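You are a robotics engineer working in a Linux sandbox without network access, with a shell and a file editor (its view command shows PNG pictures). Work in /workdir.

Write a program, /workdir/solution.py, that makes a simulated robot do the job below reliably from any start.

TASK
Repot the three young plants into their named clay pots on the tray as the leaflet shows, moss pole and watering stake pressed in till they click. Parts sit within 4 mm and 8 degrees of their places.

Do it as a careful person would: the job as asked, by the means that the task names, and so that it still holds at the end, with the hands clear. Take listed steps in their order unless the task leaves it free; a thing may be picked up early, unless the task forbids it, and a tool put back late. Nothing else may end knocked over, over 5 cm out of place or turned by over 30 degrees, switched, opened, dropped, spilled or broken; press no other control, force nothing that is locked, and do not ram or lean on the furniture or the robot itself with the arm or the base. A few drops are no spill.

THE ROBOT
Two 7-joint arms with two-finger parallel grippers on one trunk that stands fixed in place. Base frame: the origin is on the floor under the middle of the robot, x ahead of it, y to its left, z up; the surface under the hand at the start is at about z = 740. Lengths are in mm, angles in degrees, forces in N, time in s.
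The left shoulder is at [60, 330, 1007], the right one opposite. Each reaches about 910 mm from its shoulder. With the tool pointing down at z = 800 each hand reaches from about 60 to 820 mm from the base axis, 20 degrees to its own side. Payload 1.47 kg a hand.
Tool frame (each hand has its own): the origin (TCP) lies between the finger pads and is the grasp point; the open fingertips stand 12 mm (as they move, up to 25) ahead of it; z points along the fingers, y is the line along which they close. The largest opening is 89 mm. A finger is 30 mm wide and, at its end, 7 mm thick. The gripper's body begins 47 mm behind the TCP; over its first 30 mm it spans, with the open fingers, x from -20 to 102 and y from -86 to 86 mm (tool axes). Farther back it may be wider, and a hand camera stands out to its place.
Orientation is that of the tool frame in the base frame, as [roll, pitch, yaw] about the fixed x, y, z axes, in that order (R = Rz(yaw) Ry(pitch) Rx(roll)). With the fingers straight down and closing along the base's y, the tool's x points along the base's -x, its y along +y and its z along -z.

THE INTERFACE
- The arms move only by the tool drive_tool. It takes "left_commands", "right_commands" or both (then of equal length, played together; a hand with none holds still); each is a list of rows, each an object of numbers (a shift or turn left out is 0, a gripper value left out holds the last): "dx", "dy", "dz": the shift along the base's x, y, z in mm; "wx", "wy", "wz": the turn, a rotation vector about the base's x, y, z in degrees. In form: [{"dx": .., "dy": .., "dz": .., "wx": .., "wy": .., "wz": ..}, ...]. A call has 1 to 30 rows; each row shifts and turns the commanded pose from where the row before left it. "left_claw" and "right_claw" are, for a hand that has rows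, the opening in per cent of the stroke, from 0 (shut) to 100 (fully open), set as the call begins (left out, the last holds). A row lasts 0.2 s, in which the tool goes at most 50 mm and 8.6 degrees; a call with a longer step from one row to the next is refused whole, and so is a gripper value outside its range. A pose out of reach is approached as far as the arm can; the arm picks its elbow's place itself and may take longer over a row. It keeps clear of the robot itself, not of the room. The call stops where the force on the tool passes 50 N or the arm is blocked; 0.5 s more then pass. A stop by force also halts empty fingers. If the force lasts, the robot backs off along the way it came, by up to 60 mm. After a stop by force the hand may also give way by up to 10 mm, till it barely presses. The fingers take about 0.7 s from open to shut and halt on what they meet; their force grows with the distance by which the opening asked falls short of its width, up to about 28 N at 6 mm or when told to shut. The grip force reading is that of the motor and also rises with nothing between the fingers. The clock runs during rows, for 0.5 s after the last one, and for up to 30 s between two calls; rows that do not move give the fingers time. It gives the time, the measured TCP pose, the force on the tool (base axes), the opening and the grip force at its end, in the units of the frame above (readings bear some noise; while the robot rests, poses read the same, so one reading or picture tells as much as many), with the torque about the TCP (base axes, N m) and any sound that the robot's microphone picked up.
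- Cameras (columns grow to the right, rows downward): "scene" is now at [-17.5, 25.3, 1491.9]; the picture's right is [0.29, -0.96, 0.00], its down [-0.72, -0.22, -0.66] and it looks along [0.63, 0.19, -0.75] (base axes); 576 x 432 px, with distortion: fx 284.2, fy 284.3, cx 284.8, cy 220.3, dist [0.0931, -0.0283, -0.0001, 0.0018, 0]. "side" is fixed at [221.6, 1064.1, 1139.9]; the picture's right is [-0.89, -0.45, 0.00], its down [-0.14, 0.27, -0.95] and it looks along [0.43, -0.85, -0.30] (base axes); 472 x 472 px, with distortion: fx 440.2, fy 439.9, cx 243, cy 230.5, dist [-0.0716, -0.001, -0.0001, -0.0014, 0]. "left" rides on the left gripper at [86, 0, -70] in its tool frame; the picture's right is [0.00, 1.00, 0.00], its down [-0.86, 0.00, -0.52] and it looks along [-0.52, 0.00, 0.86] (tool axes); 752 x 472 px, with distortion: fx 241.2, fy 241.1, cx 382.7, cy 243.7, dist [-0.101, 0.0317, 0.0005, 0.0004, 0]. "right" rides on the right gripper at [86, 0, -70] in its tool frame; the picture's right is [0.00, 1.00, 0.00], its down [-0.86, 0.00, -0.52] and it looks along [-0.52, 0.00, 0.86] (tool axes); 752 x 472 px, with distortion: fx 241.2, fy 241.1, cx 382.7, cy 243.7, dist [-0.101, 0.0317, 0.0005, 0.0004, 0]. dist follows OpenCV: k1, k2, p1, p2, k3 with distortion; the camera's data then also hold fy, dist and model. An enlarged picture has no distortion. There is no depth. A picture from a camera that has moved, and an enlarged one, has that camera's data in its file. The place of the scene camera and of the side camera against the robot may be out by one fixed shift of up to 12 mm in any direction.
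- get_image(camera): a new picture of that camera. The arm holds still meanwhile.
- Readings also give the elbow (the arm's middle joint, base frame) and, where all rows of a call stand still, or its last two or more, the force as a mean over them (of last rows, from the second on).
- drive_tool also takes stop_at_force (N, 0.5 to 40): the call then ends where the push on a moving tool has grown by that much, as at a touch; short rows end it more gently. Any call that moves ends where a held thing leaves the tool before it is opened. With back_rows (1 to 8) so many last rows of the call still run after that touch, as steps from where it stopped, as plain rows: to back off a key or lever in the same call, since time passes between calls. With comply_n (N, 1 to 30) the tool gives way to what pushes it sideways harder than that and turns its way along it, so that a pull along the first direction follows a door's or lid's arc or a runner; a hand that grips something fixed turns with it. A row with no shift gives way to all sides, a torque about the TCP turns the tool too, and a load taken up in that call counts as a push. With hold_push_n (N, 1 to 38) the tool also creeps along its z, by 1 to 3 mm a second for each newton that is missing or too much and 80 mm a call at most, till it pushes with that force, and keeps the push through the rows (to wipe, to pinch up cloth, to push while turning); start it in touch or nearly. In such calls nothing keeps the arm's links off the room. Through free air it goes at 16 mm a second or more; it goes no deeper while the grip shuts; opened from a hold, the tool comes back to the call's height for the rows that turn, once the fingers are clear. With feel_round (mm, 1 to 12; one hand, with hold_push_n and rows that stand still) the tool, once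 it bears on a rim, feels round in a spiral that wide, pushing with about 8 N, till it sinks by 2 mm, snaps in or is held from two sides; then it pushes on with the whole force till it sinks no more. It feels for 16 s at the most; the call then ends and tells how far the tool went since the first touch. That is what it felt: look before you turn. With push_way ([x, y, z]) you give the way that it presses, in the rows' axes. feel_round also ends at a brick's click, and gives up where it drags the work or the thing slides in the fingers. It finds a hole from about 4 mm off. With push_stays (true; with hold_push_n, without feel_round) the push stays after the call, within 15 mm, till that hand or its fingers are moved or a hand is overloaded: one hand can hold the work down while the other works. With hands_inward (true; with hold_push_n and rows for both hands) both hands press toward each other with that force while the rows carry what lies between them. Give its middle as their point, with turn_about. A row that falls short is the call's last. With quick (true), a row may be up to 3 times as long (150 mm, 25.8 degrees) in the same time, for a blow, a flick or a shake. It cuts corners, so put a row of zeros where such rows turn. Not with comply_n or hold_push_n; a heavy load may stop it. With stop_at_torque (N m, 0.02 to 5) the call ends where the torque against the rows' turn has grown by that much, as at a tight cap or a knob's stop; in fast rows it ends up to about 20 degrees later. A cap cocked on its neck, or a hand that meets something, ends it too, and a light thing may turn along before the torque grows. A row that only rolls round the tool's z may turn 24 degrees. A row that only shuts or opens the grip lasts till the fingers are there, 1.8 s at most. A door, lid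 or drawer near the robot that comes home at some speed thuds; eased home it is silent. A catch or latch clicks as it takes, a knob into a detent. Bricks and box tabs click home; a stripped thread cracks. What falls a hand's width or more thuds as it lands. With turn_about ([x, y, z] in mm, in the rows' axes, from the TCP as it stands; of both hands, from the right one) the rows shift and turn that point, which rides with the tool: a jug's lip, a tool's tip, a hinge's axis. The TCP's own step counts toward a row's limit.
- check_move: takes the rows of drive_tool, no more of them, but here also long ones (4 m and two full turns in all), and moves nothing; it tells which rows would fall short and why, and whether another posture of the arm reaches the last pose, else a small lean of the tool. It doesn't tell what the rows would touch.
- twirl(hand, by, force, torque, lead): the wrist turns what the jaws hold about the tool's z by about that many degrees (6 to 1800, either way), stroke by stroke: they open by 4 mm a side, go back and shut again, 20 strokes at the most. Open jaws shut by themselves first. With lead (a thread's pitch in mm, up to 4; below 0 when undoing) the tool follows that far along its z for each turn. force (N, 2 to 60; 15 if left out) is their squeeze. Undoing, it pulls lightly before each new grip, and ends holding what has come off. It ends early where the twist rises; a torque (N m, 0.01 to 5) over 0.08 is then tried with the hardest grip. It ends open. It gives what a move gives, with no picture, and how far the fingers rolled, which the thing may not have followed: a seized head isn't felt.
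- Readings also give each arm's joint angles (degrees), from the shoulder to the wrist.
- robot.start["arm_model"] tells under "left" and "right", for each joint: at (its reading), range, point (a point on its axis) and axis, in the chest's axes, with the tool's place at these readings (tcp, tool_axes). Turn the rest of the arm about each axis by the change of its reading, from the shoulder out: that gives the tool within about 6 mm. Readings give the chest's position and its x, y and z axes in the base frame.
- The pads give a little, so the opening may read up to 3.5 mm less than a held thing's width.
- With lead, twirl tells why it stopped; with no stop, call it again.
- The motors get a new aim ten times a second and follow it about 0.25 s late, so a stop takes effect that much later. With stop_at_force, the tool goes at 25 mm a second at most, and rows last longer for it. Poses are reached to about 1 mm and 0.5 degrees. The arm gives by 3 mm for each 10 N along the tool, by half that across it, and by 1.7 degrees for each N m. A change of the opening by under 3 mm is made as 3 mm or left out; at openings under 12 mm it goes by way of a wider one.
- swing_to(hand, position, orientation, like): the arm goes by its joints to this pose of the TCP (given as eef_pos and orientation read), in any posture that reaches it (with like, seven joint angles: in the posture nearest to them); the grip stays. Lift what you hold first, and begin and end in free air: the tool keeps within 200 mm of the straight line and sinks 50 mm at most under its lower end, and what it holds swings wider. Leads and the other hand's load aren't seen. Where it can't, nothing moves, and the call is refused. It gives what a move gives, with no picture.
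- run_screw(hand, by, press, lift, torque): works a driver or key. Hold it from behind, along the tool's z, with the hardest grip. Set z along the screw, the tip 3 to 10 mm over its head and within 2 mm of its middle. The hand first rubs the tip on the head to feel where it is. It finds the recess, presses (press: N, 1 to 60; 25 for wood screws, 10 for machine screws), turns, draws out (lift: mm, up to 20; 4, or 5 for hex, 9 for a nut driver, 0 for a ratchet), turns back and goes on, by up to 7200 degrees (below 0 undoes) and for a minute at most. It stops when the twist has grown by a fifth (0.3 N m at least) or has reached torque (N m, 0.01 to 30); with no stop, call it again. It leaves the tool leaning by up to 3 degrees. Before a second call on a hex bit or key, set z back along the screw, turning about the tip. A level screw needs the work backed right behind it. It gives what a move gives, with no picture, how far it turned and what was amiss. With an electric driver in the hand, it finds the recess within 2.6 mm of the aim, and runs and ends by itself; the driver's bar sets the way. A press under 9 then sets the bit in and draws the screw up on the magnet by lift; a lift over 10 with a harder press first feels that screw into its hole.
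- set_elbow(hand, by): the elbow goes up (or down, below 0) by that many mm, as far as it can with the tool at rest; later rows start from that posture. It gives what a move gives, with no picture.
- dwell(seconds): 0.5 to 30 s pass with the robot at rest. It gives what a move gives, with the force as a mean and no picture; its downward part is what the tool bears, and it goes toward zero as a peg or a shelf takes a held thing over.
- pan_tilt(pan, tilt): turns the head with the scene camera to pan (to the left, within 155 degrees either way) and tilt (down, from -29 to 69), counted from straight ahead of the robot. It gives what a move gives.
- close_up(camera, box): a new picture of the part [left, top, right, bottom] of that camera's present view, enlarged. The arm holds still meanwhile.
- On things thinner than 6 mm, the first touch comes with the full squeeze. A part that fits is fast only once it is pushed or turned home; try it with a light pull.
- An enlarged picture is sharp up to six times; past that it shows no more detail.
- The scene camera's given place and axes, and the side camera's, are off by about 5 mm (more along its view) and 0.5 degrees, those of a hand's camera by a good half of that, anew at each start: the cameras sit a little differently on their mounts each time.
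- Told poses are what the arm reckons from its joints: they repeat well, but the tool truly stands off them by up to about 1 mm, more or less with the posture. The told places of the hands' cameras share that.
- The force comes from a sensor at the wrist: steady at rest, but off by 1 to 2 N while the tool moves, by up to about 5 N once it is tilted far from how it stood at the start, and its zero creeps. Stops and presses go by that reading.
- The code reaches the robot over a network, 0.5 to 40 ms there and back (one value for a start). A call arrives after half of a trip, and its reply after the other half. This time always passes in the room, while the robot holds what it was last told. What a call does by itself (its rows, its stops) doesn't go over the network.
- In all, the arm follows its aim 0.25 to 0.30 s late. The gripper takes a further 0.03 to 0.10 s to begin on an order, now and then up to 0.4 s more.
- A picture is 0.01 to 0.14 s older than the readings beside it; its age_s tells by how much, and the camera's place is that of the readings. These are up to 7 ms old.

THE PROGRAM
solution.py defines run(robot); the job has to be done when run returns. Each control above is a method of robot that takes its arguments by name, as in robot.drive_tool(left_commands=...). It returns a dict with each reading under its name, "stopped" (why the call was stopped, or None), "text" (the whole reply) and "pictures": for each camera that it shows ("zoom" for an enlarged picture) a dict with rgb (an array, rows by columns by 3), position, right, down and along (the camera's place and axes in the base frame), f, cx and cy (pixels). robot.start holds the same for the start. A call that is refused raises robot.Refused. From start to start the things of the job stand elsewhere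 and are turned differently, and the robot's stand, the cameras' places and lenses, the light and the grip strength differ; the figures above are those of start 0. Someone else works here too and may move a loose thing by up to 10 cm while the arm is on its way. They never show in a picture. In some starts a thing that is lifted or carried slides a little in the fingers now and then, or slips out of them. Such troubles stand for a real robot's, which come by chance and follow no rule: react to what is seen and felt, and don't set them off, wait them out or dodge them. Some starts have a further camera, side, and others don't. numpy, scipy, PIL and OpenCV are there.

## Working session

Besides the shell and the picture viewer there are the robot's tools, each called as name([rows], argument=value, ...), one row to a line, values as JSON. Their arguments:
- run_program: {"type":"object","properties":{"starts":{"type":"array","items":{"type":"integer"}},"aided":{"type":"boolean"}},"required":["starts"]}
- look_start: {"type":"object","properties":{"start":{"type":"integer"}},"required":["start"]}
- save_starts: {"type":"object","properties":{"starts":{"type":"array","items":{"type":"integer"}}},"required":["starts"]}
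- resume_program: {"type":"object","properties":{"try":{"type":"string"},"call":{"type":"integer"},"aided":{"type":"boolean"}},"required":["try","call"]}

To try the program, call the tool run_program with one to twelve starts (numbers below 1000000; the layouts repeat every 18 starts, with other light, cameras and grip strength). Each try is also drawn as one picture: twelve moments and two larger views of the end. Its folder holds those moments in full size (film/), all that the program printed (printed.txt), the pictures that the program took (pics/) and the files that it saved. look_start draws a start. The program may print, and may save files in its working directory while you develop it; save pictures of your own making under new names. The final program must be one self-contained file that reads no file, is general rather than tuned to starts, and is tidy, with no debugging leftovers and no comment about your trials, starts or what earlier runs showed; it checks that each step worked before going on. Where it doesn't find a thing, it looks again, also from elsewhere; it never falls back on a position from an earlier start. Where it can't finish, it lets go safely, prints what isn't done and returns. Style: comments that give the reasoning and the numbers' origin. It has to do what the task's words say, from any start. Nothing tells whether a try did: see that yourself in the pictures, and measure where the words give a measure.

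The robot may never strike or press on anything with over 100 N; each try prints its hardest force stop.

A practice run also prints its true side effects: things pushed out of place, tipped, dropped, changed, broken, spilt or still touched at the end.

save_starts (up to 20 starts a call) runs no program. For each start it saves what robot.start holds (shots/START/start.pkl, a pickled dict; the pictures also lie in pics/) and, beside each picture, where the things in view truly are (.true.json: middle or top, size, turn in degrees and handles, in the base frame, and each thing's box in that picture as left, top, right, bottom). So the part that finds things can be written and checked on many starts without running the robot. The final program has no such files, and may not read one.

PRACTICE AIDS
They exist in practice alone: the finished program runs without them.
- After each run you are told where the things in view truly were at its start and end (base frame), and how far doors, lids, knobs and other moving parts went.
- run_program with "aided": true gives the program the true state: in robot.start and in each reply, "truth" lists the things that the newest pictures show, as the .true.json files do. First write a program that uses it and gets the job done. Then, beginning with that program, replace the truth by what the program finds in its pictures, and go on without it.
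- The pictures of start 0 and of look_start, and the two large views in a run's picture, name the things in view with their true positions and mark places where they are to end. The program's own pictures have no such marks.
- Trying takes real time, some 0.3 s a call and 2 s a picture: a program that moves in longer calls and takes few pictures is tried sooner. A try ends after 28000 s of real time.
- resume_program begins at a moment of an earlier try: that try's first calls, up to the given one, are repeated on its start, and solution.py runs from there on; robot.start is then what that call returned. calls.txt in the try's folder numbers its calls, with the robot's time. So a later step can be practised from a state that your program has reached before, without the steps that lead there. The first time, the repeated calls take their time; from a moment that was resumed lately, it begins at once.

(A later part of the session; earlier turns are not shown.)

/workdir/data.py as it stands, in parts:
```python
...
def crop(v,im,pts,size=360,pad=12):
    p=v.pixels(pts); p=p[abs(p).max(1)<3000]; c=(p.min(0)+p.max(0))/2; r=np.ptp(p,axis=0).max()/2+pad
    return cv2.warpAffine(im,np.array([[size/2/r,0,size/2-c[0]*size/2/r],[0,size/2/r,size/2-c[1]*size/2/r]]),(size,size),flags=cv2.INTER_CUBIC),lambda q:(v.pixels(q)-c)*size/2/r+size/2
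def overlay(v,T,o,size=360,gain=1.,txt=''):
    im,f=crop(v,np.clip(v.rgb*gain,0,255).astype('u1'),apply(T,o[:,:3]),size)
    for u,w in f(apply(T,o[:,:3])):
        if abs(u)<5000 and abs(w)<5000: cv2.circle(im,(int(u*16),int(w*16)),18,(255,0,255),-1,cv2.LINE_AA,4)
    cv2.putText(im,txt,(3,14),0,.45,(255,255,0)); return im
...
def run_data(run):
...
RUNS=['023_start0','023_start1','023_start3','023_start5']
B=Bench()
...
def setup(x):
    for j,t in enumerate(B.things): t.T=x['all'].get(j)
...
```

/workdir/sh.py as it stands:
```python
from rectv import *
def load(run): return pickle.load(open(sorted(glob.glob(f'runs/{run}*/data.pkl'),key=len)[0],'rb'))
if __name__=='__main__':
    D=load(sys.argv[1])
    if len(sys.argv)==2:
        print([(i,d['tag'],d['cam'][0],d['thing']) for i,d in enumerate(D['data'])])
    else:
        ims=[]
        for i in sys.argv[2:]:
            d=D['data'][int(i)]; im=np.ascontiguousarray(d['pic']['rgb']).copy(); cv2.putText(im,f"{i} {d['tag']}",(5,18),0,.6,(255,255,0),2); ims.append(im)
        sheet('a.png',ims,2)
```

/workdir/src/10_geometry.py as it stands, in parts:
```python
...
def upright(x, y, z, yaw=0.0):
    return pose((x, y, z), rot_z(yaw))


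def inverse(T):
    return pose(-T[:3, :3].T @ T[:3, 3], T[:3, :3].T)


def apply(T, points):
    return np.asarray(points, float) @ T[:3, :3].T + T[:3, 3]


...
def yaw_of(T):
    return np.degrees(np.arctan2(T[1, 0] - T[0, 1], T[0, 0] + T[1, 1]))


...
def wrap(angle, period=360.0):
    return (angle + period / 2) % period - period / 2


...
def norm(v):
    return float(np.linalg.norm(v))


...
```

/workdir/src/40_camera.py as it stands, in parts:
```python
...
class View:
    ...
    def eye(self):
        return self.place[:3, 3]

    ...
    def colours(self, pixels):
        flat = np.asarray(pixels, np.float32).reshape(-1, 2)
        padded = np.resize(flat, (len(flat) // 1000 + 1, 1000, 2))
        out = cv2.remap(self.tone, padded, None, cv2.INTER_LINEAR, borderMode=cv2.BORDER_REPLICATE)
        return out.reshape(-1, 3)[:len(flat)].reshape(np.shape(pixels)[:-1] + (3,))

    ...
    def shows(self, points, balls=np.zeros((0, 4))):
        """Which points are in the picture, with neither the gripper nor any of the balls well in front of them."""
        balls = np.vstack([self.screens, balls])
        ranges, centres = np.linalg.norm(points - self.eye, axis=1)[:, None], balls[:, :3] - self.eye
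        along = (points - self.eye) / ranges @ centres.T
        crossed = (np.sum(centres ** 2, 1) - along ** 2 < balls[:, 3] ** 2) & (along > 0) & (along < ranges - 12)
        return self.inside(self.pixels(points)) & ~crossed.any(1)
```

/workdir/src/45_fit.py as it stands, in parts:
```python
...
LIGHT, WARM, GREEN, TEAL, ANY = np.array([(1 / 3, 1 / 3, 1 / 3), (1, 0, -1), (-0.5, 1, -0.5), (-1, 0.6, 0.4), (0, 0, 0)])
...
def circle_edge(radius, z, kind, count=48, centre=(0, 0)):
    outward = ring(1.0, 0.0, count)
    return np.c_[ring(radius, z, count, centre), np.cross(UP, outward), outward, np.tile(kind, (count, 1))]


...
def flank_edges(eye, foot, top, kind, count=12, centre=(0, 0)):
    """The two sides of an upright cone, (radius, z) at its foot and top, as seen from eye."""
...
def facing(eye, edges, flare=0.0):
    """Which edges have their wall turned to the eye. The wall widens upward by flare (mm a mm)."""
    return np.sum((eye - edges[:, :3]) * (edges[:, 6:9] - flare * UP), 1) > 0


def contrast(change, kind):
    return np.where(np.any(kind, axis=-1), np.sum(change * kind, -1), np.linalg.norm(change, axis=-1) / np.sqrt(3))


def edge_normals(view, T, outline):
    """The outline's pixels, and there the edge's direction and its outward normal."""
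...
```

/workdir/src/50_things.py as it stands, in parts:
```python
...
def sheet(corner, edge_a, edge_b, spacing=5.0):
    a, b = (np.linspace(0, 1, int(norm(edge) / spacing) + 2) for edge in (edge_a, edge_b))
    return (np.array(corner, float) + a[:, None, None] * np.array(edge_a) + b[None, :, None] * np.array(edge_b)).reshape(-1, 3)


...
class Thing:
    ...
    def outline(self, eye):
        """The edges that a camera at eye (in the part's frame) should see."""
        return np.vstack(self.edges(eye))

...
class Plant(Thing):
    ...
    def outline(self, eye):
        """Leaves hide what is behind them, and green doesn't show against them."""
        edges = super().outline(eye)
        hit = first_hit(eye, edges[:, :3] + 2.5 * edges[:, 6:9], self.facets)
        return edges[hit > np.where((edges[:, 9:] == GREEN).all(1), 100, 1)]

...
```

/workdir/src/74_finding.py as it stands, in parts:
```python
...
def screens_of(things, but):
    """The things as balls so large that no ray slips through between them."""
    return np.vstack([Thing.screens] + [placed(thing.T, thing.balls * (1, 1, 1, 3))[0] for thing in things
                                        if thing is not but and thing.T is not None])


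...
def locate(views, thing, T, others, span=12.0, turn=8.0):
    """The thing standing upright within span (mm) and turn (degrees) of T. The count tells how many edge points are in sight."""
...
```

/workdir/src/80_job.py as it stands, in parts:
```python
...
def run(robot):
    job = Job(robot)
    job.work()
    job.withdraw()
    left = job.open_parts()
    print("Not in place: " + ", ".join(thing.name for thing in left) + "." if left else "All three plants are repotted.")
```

```bash
cd /workdir && cat data.py | cut -c1-220; cat src/45_fit.py | cut -c1-200; cat src/40_camera.py
```

```text
from sh import *
import functools
NAMES=['tray','pack','block','terracotta w','cream w','slate w','disc','disc','disc','monstera','money','ear','pole','stake']
def tpose(t):
    y=t['yaw']; n=t['name']
    if 'tray' in n: y=wrap(y+90,180)-90
    if 'pack' in n or 'block' in n: y=wrap(y+90,180)
    T=upright(*t['centre'][:2],t['foot_top_z'][0],y)
    return T@pose((0,9.2,0)) if 'young' in n else T
def draw(v,T,o,im=None,col=(255,0,255)):
    im=v.rgb.copy() if im is None else im
    for u,w in v.pixels(apply(T,o[:,:3])):
        if abs(u)<5000 and abs(w)<5000: cv2.circle(im,(int(u*16),int(w*16)),14,col,-1,cv2.LINE_AA,4)
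    return im
def crop(v,im,pts,size=360,pad=12):
    p=v.pixels(pts); p=p[abs(p).max(1)<3000]; c=(p.min(0)+p.max(0))/2; r=np.ptp(p,axis=0).max()/2+pad
    return cv2.warpAffine(im,np.array([[size/2/r,0,size/2-c[0]*size/2/r],[0,size/2/r,size/2-c[1]*size/2/r]]),(size,size),flags=cv2.INTER_CUBIC),lambda q:(v.pixels(q)-c)*size/2/r+size/2
def overlay(v,T,o,size=360,gain=1.,txt=''):
    im,f=crop(v,np.clip(v.rgb*gain,0,255).astype('u1'),apply(T,o[:,:3]),size)
    for u,w in f(apply(T,o[:,:3])):
        if abs(u)<5000 and abs(w)<5000: cv2.circle(im,(int(u*16),int(w*16)),18,(255,0,255),-1,cv2.LINE_AA,4)
    cv2.putText(im,txt,(3,14),0,.45,(255,255,0)); return im
@functools.lru_cache(1)
def run_data(run):
    D=load(run); d=D['data']
    D['mount']={h:true_mount(D['start']['pictures'][h]) for h in('left','right')}
    last={}
    for x in [dict(truth=D['start']['truth'])]+d:
        x['true']=true={}; x['tilt']={}
        for t in x['truth']:
            ks=[k for k,n in enumerate(NAMES) if n in t['name'] and 'cedar' not in t['name']]
            if ks==[6,7,8]:
                if 'belief' not in x or x['belief'][6] is None: ks=[k for k in ks if k not in true]
                else: ks=[min(ks,key=lambda k:norm(x['belief'][k][:2,3]-t['centre'][:2]))]
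            if ks: true[ks[0]]=tpose(t); x['tilt'][ks[0]]=t['tilt']
        last.update(true); x['all']=dict(last)
        if 'pic' in x:
            h=x['cam']
            if h=='scene': x['view']=View(x['pic'])
            else:
                x['tool']=tool=toolof(x['state'],h); x['view']=View(x['pic'],tool@D['mount'][h],placed(tool,hand_balls(round(x['state'][h+'_opening'])))[0])
            x['view'].rgb=np.ascontiguousarray(x['pic']['rgb']); x['view'].tone=x['view'].tone if LIGHTMEM is None else None
    return D
LIGHTMEM=None
RUNS=['023_start0','023_start1','023_start3','023_start5']
B=Bench()
def occl(x,k):
    bs=[placed(T,B.things[j].balls*(1,1,1,3))[0] for j,T in x['all'].items() if j!=k and not(j==0 and k in(3,4,5))]
    t=B.things[k]
    if isinstance(t,Plant): bs.append(placed(x['all'][k],as_balls(np.vstack([t.leaves,lathe([(6,72),(6,t.top)],t.stub)]),5,7))[0])
    if k==1: bs.append(placed(x['all'][k],as_balls(np.vstack([lathe([(30,14),(42,68)],(115*i,0)) for i in(-1,0,1)]),6))[0])
    return np.vstack(bs)
def sights(ks,far=420,runs=RUNS,tags=('top','entry','out','over','socket','above','near','lifted')):
    for r in runs:
        for i,x in enumerate(run_data(r)['data']):
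            if x['cam']=='scene' or x['tag'] not in tags: continue
            held=[l[0] for l in x['load'] if l[0] is not None]
            for k in ks:
                if k in x['true'] and k not in held and x['tilt'][k]==0 and norm(x['true'][k][:3,3]+50*UP-x['view'].eye)<far: yield r,i,x,k
def setup(x):
    for j,t in enumerate(B.things): t.T=x['all'].get(j)
def survey_data(run):
    D=run_data(run); d=D['data']; D['over']=[x['view'] for x in d if x['tag']=='over'][:3]
    D['true']=[x for x in d if x['tag']=='over'][:3][-1]['all']; return D
SURV=['024_start%d'%n for n in range(18,27)]


# ---------------------------------------------------------------- fitting known outlines to pictures
# An outline is an array of rows: a point, the direction of the edge, the outward direction across it, and the
# kind of contrast: weights on (inside - outside) of the log red, green and blue; with ANY, every change counts.

LIGHT, WARM, GREEN, TEAL, ANY = np.array([(1 / 3, 1 / 3, 1 / 3), (1, 0, -1), (-0.5, 1, -0.5), (-1, 0.6, 0.4), (0, 0, 0)])
NO_EDGES = np.zeros((0, 12))


def circle_edge(radius, z, kind, count=48, centre=(0, 0)):
    outward = ring(1.0, 0.0, count)
    return np.c_[ring(radius, z, count, centre), np.cross(UP, outward), outward, np.tile(kind, (count, 1))]


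def line_edge(start, end, across, kind, count=12):
    start, end = np.array(start, float), np.array(end, float)
    return np.c_[np.linspace(start, end, count), np.tile(np.r_[unit(end - start), across, kind], (count, 1))]


def box_edges(length, width, z, kind, corner=4.0, spacing=8.0):
    sides = [(np.array(d), a, b) for d, a, b in (((1, 0, 0), length, width), ((-1, 0, 0), length, width),
                                                 ((0, 1, 0), width, length), ((0, -1, 0), width, length))]
    return np.vstack([line_edge(*(d * a / 2 + way * (b / 2 - corner) * np.cross(UP, d) + z * UP for way in (1, -1)), d, kind,
                                int(b / spacing)) for d, a, b in sides])


def flank_edges(eye, foot, top, kind, count=12, centre=(0, 0)):
    """The two sides of an upright cone, (radius, z) at its foot and top, as seen from eye."""
    (r0, z0), (r1, z1) = foot, top
    middle = np.array([*centre, 0.0])
    cosine = (r0 + (r1 - r0) * (eye[2] - z0) / (z1 - z0)) / max(norm((eye - middle)[:2]), 1e-6)
    if abs(cosine) > 0.9:
        return NO_EDGES
    sides = [heading(bearing(eye - middle) + way * np.degrees(np.arccos(cosine))) for way in (1, -1)]
    return np.vstack([line_edge(middle + r0 * d + z0 * UP, middle + r1 * d + z1 * UP, d, kind, count) for d in sides])


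def facing(eye, edges, flare=0.0):
    """Which edges have their wall turned to the eye. The wall widens upward by flare (mm a mm)."""
    return np.sum((eye - edges[:, :3]) * (edges[:, 6:9] - flare * UP), 1) > 0


def contrast(change, kind):
    return np.where(np.any(kind, axis=-1), np.sum(change * kind, -1), np.linalg.norm(change, axis=-1) / np.sqrt(3))


def edge_normals(view, T, outline):
    """The outline's pixels, and there the edge's direction and its outward normal."""
    points = apply(T, outline[:, :3])
    pixels = view.pixels(points)
    tangent, across = (view.pixels(points + 0.3 * outline[:, k:k + 3] @ T[:3, :3].T) - pixels for k in (3, 6))
    normal = unit(tangent)[:, ::-1] * (1, -1)
    return pixels, unit(tangent), normal * np.where(np.sum(normal * across, 1) < 0, -1, 1)[:, None]


def find_edges(view, T, outline, reach):
    """The nearest clear edge within reach pixels of each point of the outline: (pixel, normal, found)."""
    pixels, tangent, normal = edge_normals(view, T, outline)
    steps = np.arange(-reach - 2.0, reach + 2.1)
    along = pixels[:, None] + steps[None, :, None] * normal[:, None]
    colour = sum(view.colours(along + k * tangent[:, None]) for k in (-1.5, 0, 1.5)) / 3
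    strength = contrast(colour[:, :-2] - colour[:, 2:], outline[:, None, 9:])
    before, here, after = strength[:, :-2], strength[:, 1:-1], strength[:, 2:]
    # 0.03 is about three times the grain; past 0.3 a stronger edge is no likelier to be the right one.
    peak = (here >= before) & (here > after) & (here > 0.03)
    merit = np.where(peak, np.sqrt(np.clip(here, 0, 0.3)) * np.exp(-(steps[2:-2] / reach) ** 2), 0)
    best = np.arange(len(merit)), merit.argmax(1)
    a, b, c = before[best], here[best], after[best]
    offset = steps[2:-2][best[1]] + np.clip(0.5 * (a - c) / np.minimum(a - 2 * b + c, -1e-9), -0.5, 0.5)
    return pixels + offset[:, None] * normal, normal, merit.max(1) > 0


def match(sights, T):
    """From 0 to 1, how much of the outlines has a clear edge of the right kind under it."""
    marks = []
    for view, outline in sights:
        pixels, _, normal = edge_normals(view, T, outline)
        gap = np.clip(1.2 / view.scale(T[:3, 3]), 1.5, 3.0)
        change = view.colours(pixels - gap * normal) - view.colours(pixels + gap * normal)
        marks.append(np.clip((contrast(change, outline[:, 9:]) - 0.04) / 0.1, 0, 1))
    return float(np.concatenate(marks).mean())


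def nudged(T, change, pivot):
    """T shifted by change[:3] and turned by change[3:] (degrees, base axes) about the point pivot."""
    turn = Rotation.from_rotvec(np.radians(change[3:])).as_matrix()
    return pose(pivot + change[:3] + turn @ (T[:3, 3] - pivot), turn @ T[:3, :3])


def fit_outline(sights, T, spread, reaches, pivot=None):
    """Moves T till each (view, outline) of sights lies on its picture's edges. spread is how far each of the six
    freedoms may be off (mm, degrees about pivot); reaches are the search widths in mm, round by round.
    Gives the pose and the share of the outline that met an edge."""
    sights = [(view, outline) for view, outline in sights if len(outline)]
    pivot = T[:3, 3] if pivot is None else pivot
    spread, change = np.maximum(np.array(spread, float), 1e-3), np.zeros(6)
    for reach in reaches:
        now, matches = nudged(T, change, pivot), []
        for view, outline in sights:
            size = view.scale(apply(now, outline[:, :3].mean(0)))
            target, normal, found = find_edges(view, now, outline, int(np.clip(np.ceil(reach / size), 2, 60)))
            matches.append((view, outline[found, :3], target[found], normal[found], size))
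        if sum(len(match[1]) for match in matches) < 12:
            return T, 0.0

        def misses(trial):
            """In pixels, but no finer than the half millimetre to which the outlines are known."""
            at = nudged(T, trial, pivot)
            return np.concatenate([np.sum((view.pixels(apply(at, points)) - target) * normal, 1) * size / max(size, 0.5)
                                   for view, points, target, normal, size in matches])

        for softness in reach * np.array([1.2, 0.6, 0.3]):
            miss = misses(change)
            slope = np.stack([(misses(change + 0.02 * step) - miss) / 0.02 for step in np.eye(6)], 1)
            weight = 0.25 / (1 + (miss / max(softness, 1.2)) ** 2) ** 2
            change = change - np.linalg.solve(slope.T @ (slope * weight[:, None]) + np.diag(spread ** -2.0),
                                              slope.T @ (weight * miss) + change / spread ** 2)
    T = nudged(T, change, pivot)
    return T, match(sights, T)


def search(sights, T, span, step, turns=(0.0,), count=1):
    """Tries the outlines at every shift of T within span (x, y) and every one of the turns, on the pictures laid flat
    at the edges' heights. Gives the count best poses: starts for a fit that are free of false edges nearby."""
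    half, gap = np.ceil(np.asarray(span) * np.ones(2) / step).astype(int), max(0.9 * step, 1.5)
    scores = np.zeros((len(turns), *(2 * half + 1)), np.float32)
    axes = np.array([rot_z(yaw_of(T) + turn)[:2].T for turn in turns]) / step
    for view, outline in sights:
        levels, members = np.unique(np.c_[(outline[:, 2] / step).round(), outline[:, 9:]], axis=0, return_inverse=True)
        for k, (z, *kind) in enumerate(levels):
            edges = outline[members.ravel() == k]
            cells = np.round(np.stack([(edges[:, :3] + way * gap * edges[:, 6:9]) @ axes for way in (-1, 1)], 2)).astype(int)
            low, high = cells.min((0, 1, 2)), cells.max((0, 1, 2))
            grid = np.stack(np.meshgrid(*map(np.arange, low - half, high + half + 1), [z], indexing="ij"), -1)[:, :, 0]
            plan = view.colours(view.pixels(step * grid + T[:3, 3])) @ np.float32(kind if any(kind) else LIGHT)
            for score, pairs in zip(scores, cells - low):
                for pair in pairs:
                    change = np.subtract(*(plan[i:i + score.shape[0], j:j + score.shape[1]] for i, j in pair))
                    score += np.clip(change if any(kind) else np.abs(change), -0.15, 0.25)
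    best = scores.max(0)
    peaks = np.argwhere(best == ndimage.maximum_filter(best, int(30 / step) | 1))
    peaks = peaks[np.argsort(-best[tuple(peaks.T)])[:count]]
    return [upright(*T[:2, 3] + step * (peak - half), T[2, 3], yaw_of(T) + turns[scores[(slice(None), *peak)].argmax()]) for peak in peaks]


# ---------------------------------------------------------------- pictures

class View:
    """A picture with its camera. place is the pose of the axes right, down, along; screens are the balls of the
    gripper, of which the camera's own housing doesn't count.
    Colours are kept as logarithms: their differences don't depend on exposure or colour cast."""

    def __init__(self, picture, place=None, screens=np.zeros((0, 4))):
        axes = np.array([picture["right"], picture["down"], picture["along"]], float).T
        self.place = pose(picture["position"], Rotation.from_matrix(axes).as_matrix()) if place is None else place
        self.screens = screens[np.linalg.norm(screens[:, :3] - self.eye, axis=1) > 45]
        self.focal = np.array([picture["f"], picture.get("fy", picture["f"])], float)
        self.centre = np.array([picture["cx"], picture["cy"]], float)
        self.dist = np.array(picture.get("dist", np.zeros(5)), float)
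        self.tone = np.log(cv2.GaussianBlur(np.asarray(picture["rgb"], np.float32), (0, 0), 0.7) + 25)

    @property
    def eye(self):
        return self.place[:3, 3]

    def pixels(self, points):
        """Pixels of points in the base frame; those behind or far beside the lens come out off the picture."""
        local = (np.asarray(points, float) - self.eye) @ self.place[:3, :3]
        depth = np.maximum(local[..., 2], 1e-3)
        x, y = local[..., 0] / depth, local[..., 1] / depth
        r2 = x * x + y * y
        k1, k2, p1, p2, k3 = self.dist
        wide = r2 > (5.0 if k2 >= 0 else 2.5)
        r2 = np.where(wide, 0, r2)
        gain = 1 + r2 * (k1 + r2 * (k2 + r2 * k3))
        bent = np.stack([x * gain + 2 * p1 * x * y + p2 * (r2 + 2 * x * x),
                         y * gain + p1 * (r2 + 2 * y * y) + 2 * p2 * x * y], -1)
        return np.where(wide[..., None], -1e4, bent * self.focal + self.centre)

    def rays(self, pixels):
        matrix = np.array([[self.focal[0], 0, self.centre[0]], [0, self.focal[1], self.centre[1]], [0, 0, 1]])
        flat = cv2.undistortPointsIter(np.asarray(pixels, float).reshape(-1, 1, 2), matrix, self.dist, None, None,
                                       (cv2.TERM_CRITERIA_COUNT, 30, 0)).reshape(-1, 2)
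        return unit(np.c_[flat, np.ones(len(flat))] @ self.place[:3, :3].T)

    def inside(self, pixels, margin=2.0):
        return np.all((pixels >= margin) & (pixels <= np.array(self.tone.shape[1::-1]) - 1 - margin), axis=-1)

    def colours(self, pixels):
        flat = np.asarray(pixels, np.float32).reshape(-1, 2)
        padded = np.resize(flat, (len(flat) // 1000 + 1, 1000, 2))
        out = cv2.remap(self.tone, padded, None, cv2.INTER_LINEAR, borderMode=cv2.BORDER_REPLICATE)
        return out.reshape(-1, 3)[:len(flat)].reshape(np.shape(pixels)[:-1] + (3,))

    def scale(self, point):
        """Millimetres to a pixel at that point."""
        return norm(point - self.eye) / self.focal[0]

    def shows(self, points, balls=np.zeros((0, 4))):
        """Which points are in the picture, with neither the gripper nor any of the balls well in front of them."""
        balls = np.vstack([self.screens, balls])
        ranges, centres = np.linalg.norm(points - self.eye, axis=1)[:, None], balls[:, :3] - self.eye
        along = (points - self.eye) / ranges @ centres.T
        crossed = (np.sum(centres ** 2, 1) - along ** 2 < balls[:, 3] ** 2) & (along > 0) & (along < ranges - 12)
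        return self.inside(self.pixels(points)) & ~crossed.any(1)
```

```bash
cd /workdir && cat > t45.py <<'EOF'
from data import *
ims=[]
for run,idx,k in(('027_start1',[66,67,68,83,91],13),('027_start28',[69,70,81,72],12),('027_start14',[76,77,78],13)):
    D=run_data(run)
    for i in idx:
        x=D['data'][i]; v=x['view']; t=B.things[k]; T=x['all'][k]
        o=t.outline(apply(inverse(T),v.eye)); o=o[v.shows(apply(T,o[:,:3]))]
        ims.append(overlay(v,T,o,380,1.3,f'{run[4:]} p{i} {x["tag"]}'))
sheet('a.png',ims,4)
EOF
python3 t45.py 2>&1 | tail -5
```

```text
(no output)
```

View /workdir/a.png

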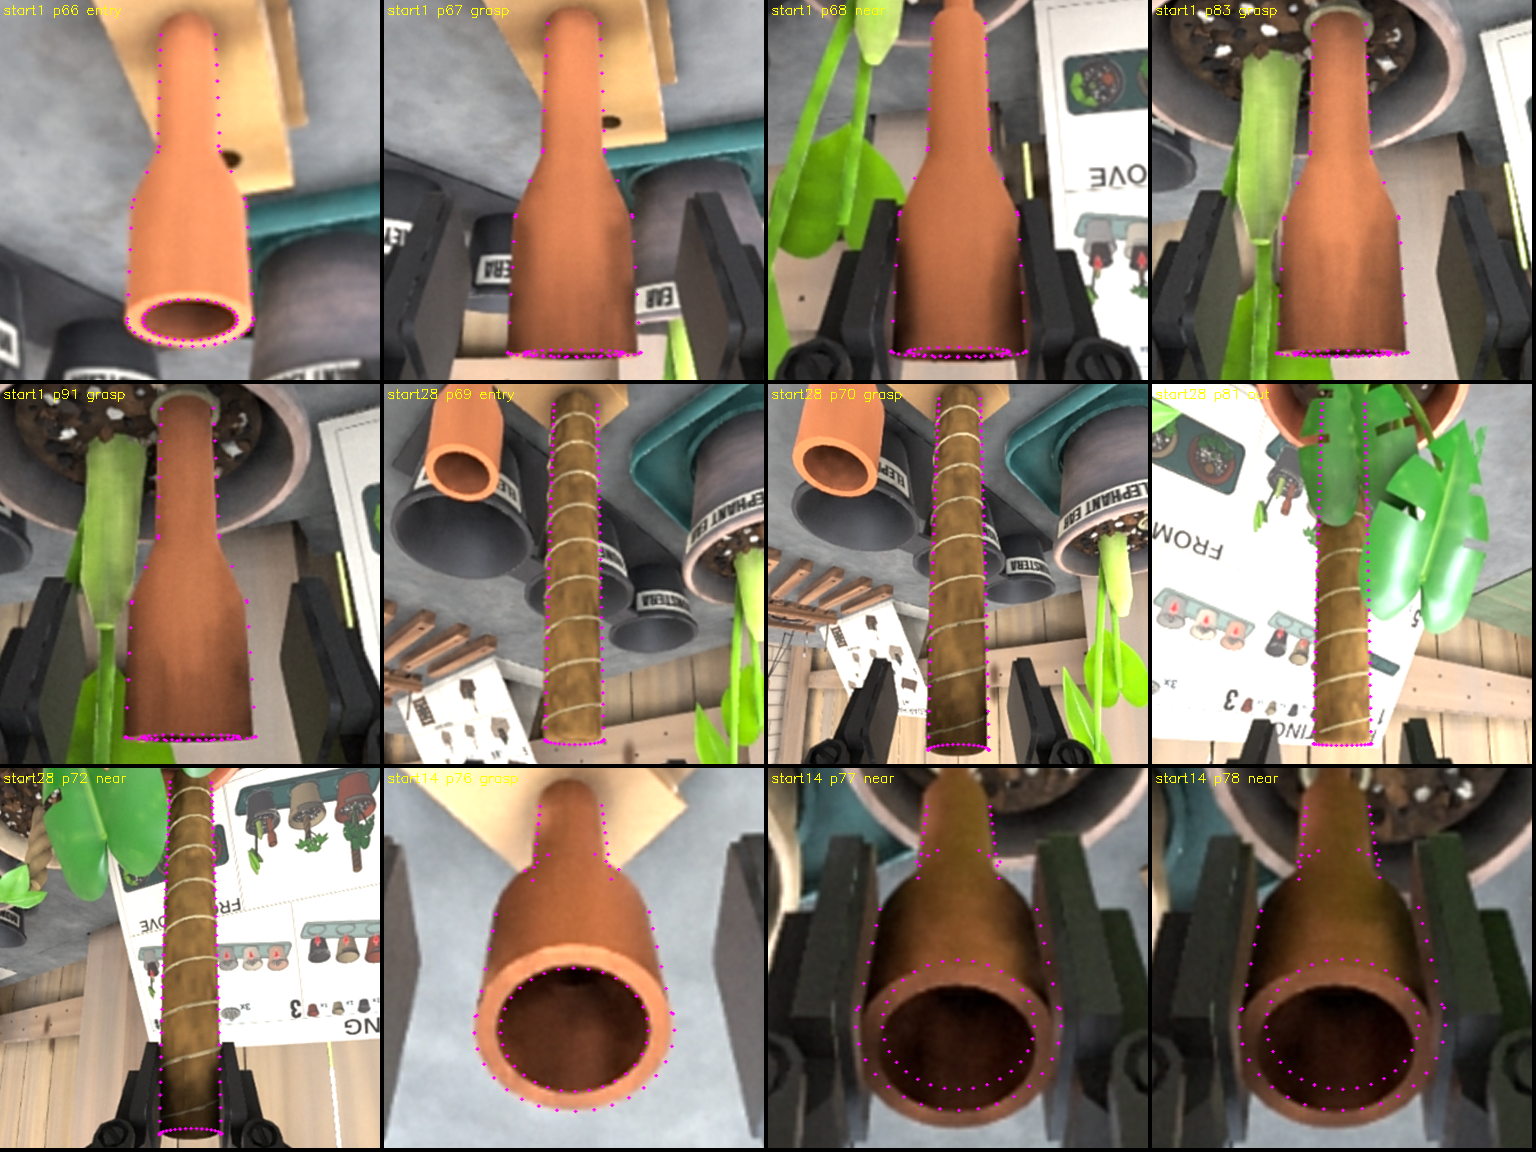

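```bash
cd /workdir && cat > t46.py <<'EOF'
from data import *
for run in ['027_start1','027_start6','027_start14','027_start28']:
    D=run_data(run); ov=[x for x in D['data'] if x['tag']=='over']
    x=ov[-1]; setup(x); views=[y['view'] for y in ov[-3:]]
    for k in (9,10,11):
        t=B.things[k]; T=x['all'][k]; out=[]
        for vs in [views]+[[v] for v in views]:
            f=locate(vs,t,T@upright(2,-1,0,6),B.things,6,20)
            out.append('%s y%+.1f m%.2f n%d'%((f.T-T)[:2,3].round().astype(int),wrap(yaw_of(f.T)-yaw_of(T)),f.match,f.count))
        print(run[4:],k,' | '.join(out))
EOF
python3 t46.py 2>&1 | tail -15 | cut -c1-200
```

```text
start1 9 [ 0 -1] y-2.8 m0.77 n389 | [ 3 -2] y-0.7 m0.82 n137 | [ 0 -1] y-0.9 m0.85 n112 | [ 0 -1] y-1.8 m0.80 n142
start1 10 [ 2 -1] y+0.1 m0.58 n628 | [ 5 -5] y-0.2 m0.63 n225 | [3 0] y-0.1 m0.74 n191 | [1 0] y+1.5 m0.66 n206
start1 11 [2 0] y-1.3 m0.77 n448 | [ 5 -5] y-1.6 m0.54 n36 | [ 2 -1] y-1.1 m0.94 n226 | [-1  2] y-0.8 m0.81 n190
start6 9 [0 0] y-0.5 m0.77 n378 | [-1  1] y-0.7 m0.73 n135 | [1 0] y-1.6 m0.81 n131 | [ 0 -1] y-1.8 m0.77 n105
start6 10 [1 1] y+0.6 m0.66 n636 | [1 0] y-0.0 m0.66 n228 | [3 1] y-1.0 m0.67 n197 | [ 2 -2] y-2.1 m0.58 n218
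start6 11 [0 1] y-0.7 m0.81 n533 | [0 2] y-0.4 m0.83 n97 | [1 1] y-0.8 m0.90 n252 | [-1  1] y-0.0 m0.71 n183
start14 9 [-1  4] y+1.2 m0.79 n274 | [-2  2] y-1.6 m0.86 n124 | [0 4] y+0.9 m0.82 n120 | [-5  6] y+8.3 m0.62 n20
start14 10 [2 4] y-0.7 m0.57 n648 | [1 3] y-1.8 m0.73 n228 | [2 5] y+0.2 m0.71 n192 | [ 4 -3] y-0.6 m0.43 n228
start14 11 [1 4] y-0.1 m0.69 n504 | [-1  8] y+0.3 m0.89 n166 | [1 5] y-0.9 m0.73 n157 | [1 0] y-0.2 m0.80 n179
start28 9 [0 0] y-1.7 m0.76 n294 | [0 2] y+1.9 m0.75 n143 | [0 0] y-0.7 m0.79 n127 | [-6  3] y+5.9 m0.69 n32
start28 10 [2 1] y-1.6 m0.64 n659 | [2 1] y-1.2 m0.77 n246 | [1 3] y-0.5 m0.77 n184 | [ 2 -2] y-0.4 m0.44 n224
start28 11 [0 2] y-0.6 m0.79 n608 | [1 2] y+0.3 m0.90 n201 | [1 2] y-1.2 m0.81 n193 | [-1  0] y-0.7 m0.71 n205
```

```bash
cd /workdir && cat > t45.py <<'EOF'
from data import *
ims=[]
for run,idx,k in(('027_start1',[67,68,69,76,77],13),('027_start28',[69,71,72,79,80],12),('027_start14',[72,73],12)):
    D=run_data(run)
    for i in idx:
        x=D['data'][i]; v=x['view']; t=B.things[k]; T=x['all'][k]
        f=circle_edge(t.body[0][0],32,ANY,24); eye=apply(inverse(T),v.eye)
        o=np.vstack([f[facing(eye,f)],flank_edges(eye,(5,4),(5,30),ANY,5),circle_edge(.1,0,ANY,2)])
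        im,g=crop(v,np.clip(v.rgb*1.2,0,255).astype('u1'),apply(T,o[:,:3]),380,22)
        for u,w in g(apply(T,o[:,:3])): cv2.circle(im,(int(u),int(w)),1,(255,0,255),-1)
        cv2.putText(im,f'{run[4:]} p{i} {x["tag"]}',(3,14),0,.45,(255,255,0)); ims.append(im)
sheet('a.png',ims,4)
EOF
python3 t45.py 2>&1 | tail -5
```

```text
(no output)
```

View /workdir/a.png

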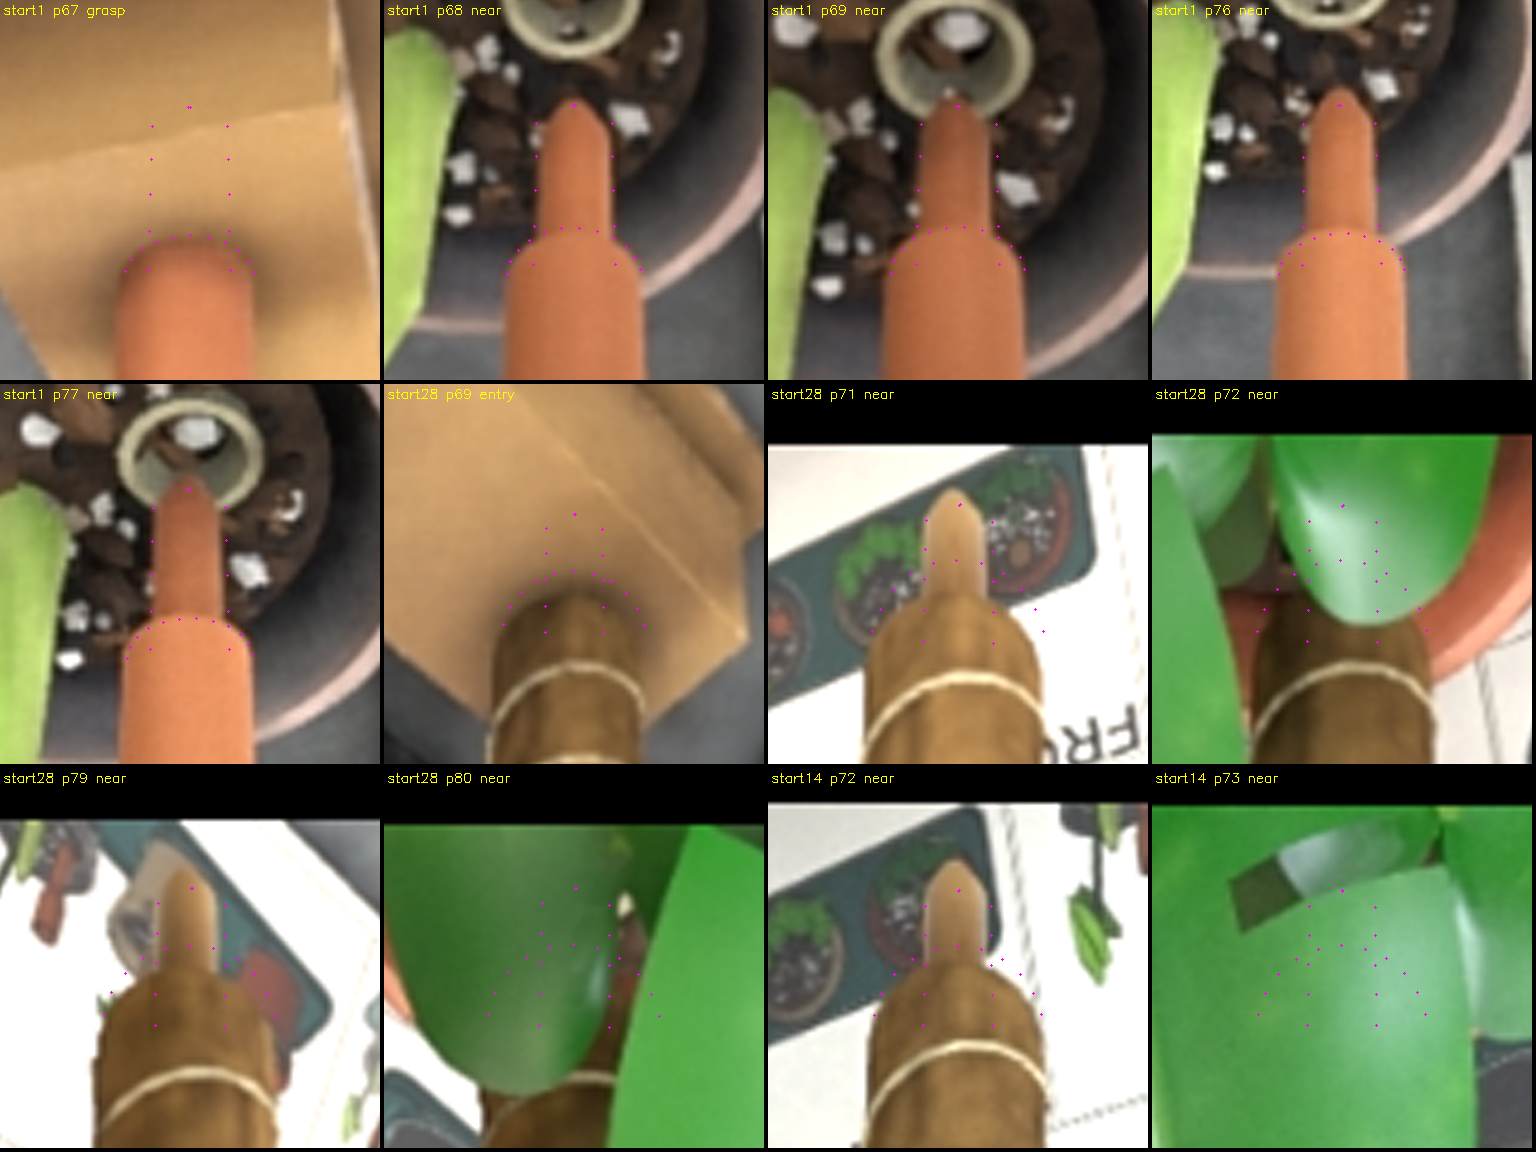

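```bash
cd /workdir && cat > t47.py <<'EOF'
from data import *
R=['027_start1','027_start6','027_start14','027_start28']+RUNS
res={12:[],13:[]}
for run in R:
    D=run_data(run)
    for i,x in enumerate(D['data']):
        k=x.get('thing')
        if k not in(12,13) or x['cam']=='scene' or x['tag']=='over' or k not in x['true'] or x['tilt'][k]>0: continue
        v=x['view']; t=B.things[k]; T=x['true'][k]; eye=apply(inverse(T),v.eye); setup(x)
        sc=screens_of(B.things,t); r=t.body[0][0]
        def best(fn,zs):
            out=[]
            for z in zs:
                o=fn(z); o=o[v.shows(apply(T,o[:,:3]),sc)]
                if len(o)<6: return None
                p,_,n=edge_normals(v,T,o); ch=v.colours(p-1.*n)-v.colours(p+1.*n); out.append(np.clip(contrast(ch,o[:,9:]),0,.4).mean())
            return float(zs[np.argmax(out)]),round(float(max(out)),2)
        def sh(z):
            f=circle_edge(r,z,ANY,32); return f[facing(eye,f)]
        a=best(sh,np.arange(24,48,.5))
        b=best(lambda z:flank_edges(eye,(1,z),(4.6,z+11),ANY,5),np.arange(-10,8,.5)) if T[2,3]>810 else None
        print(run[4:],i,x['tag'],k,'z',int(T[2,3]),'ang',round(np.degrees(np.arctan2(norm(eye[:2]),eye[2]-32))),a,b)
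EOF
python3 t47.py 2>&1 | grep -v "None None" | sort -k4,4 -k6,6n | cut -c1-100 | head -100
```

```text
start0 94 top 12 z 746 ang 5 (47.5, 0.07) None
start0 95 entry 12 z 746 ang 7 (47.5, 0.07) None
start1 61 entry 12 z 746 ang 36 (33.0, 0.16) None
start1 62 grasp 12 z 746 ang 34 (33.5, 0.14) None
start14 70 entry 12 z 746 ang 38 (34.5, 0.16) None
start14 71 grasp 12 z 746 ang 37 (33.0, 0.13) None
start28 69 entry 12 z 746 ang 37 (34.5, 0.16) None
start28 70 grasp 12 z 746 ang 36 (33.0, 0.13) None
start3 94 top 12 z 746 ang 6 (25.5, 0.07) None
start3 95 entry 12 z 746 ang 7 (47.5, 0.11) None
start5 96 gripped 12 z 746 ang 7 (24.0, 0.23) None
start6 81 entry 12 z 746 ang 37 (38.0, 0.15) None
start6 82 grasp 12 z 746 ang 34 (47.0, 0.12) None
start5 97 lifted 12 z 795 ang 7 (27.5, 0.3) None
start0 101 out 12 z 797 ang 7 (36.5, 0.31) None
start3 101 out 12 z 797 ang 8 (47.5, 0.3) None
start5 99 near 12 z 842 ang 8 (29.0, 0.22) None
start6 84 near 12 z 845 ang 33 (47.5, 0.18) None
start28 71 near 12 z 1001 ang 35 (40.0, 0.19) (-4.5, 0.23)
start14 72 near 12 z 1002 ang 35 (35.5, 0.27) (-7.5, 0.28)
start28 87 near 12 z 1002 ang 34 (40.0, 0.17) None
start5 98 above 12 z 1002 ang 7 (30.5, 0.13) None
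start6 83 near 12 z 1002 ang 34 (33.5, 0.17) None
start6 91 near 12 z 1003 ang 34 (37.5, 0.18) None
start28 79 near 12 z 1004 ang 35 (36.0, 0.19) (-10.0, 0.23)
start6 99 near 12 z 1004 ang 34 (37.0, 0.16) None
start0 102 top 13 z 746 ang 6 (47.0, 0.09) None
start0 103 entry 13 z 746 ang 11 (28.0, 0.13) None
start0 104 gripped 13 z 746 ang 20 (32.5, 0.16) None
start14 75 entry 13 z 746 ang 10 (24.5, 0.25) None
start14 76 grasp 13 z 746 ang 20 (30.0, 0.24) None
start3 104 gripped 13 z 746 ang 10 (25.5, 0.35) None
start5 102 top 13 z 746 ang 6 (47.5, 0.21) None
start5 103 entry 13 z 746 ang 10 (31.5, 0.24) None
start5 104 gripped 13 z 746 ang 20 (29.5, 0.22) None
start5 105 lifted 13 z 796 ang 20 (33.0, 0.2) None
start0 109 out 13 z 797 ang 10 (35.0, 0.28) None
start14 83 out 13 z 797 ang 10 (24.0, 0.18) None
start5 109 out 13 z 797 ang 10 (31.0, 0.32) None
start1 70 out 13 z 798 ang 43 (34.0, 0.24) None
start1 77 near 13 z 840 ang 49 (31.0, 0.3) (-3.5, 0.15)
start0 107 near 13 z 841 ang 20 (32.5, 0.22) None
start1 69 near 13 z 841 ang 45 (31.5, 0.26) (-2.0, 0.13)
start1 85 near 13 z 841 ang 46 (32.0, 0.3) (-3.0, 0.17)
start3 107 near 13 z 841 ang 10 (24.0, 0.29) None
start5 107 near 13 z 841 ang 20 (31.5, 0.22) None
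start0 106 above 13 z 866 ang 20 (24.0, 0.21) None
start3 106 above 13 z 866 ang 10 (24.0, 0.2) None
start5 106 above 13 z 866 ang 20 (24.0, 0.2) None
```

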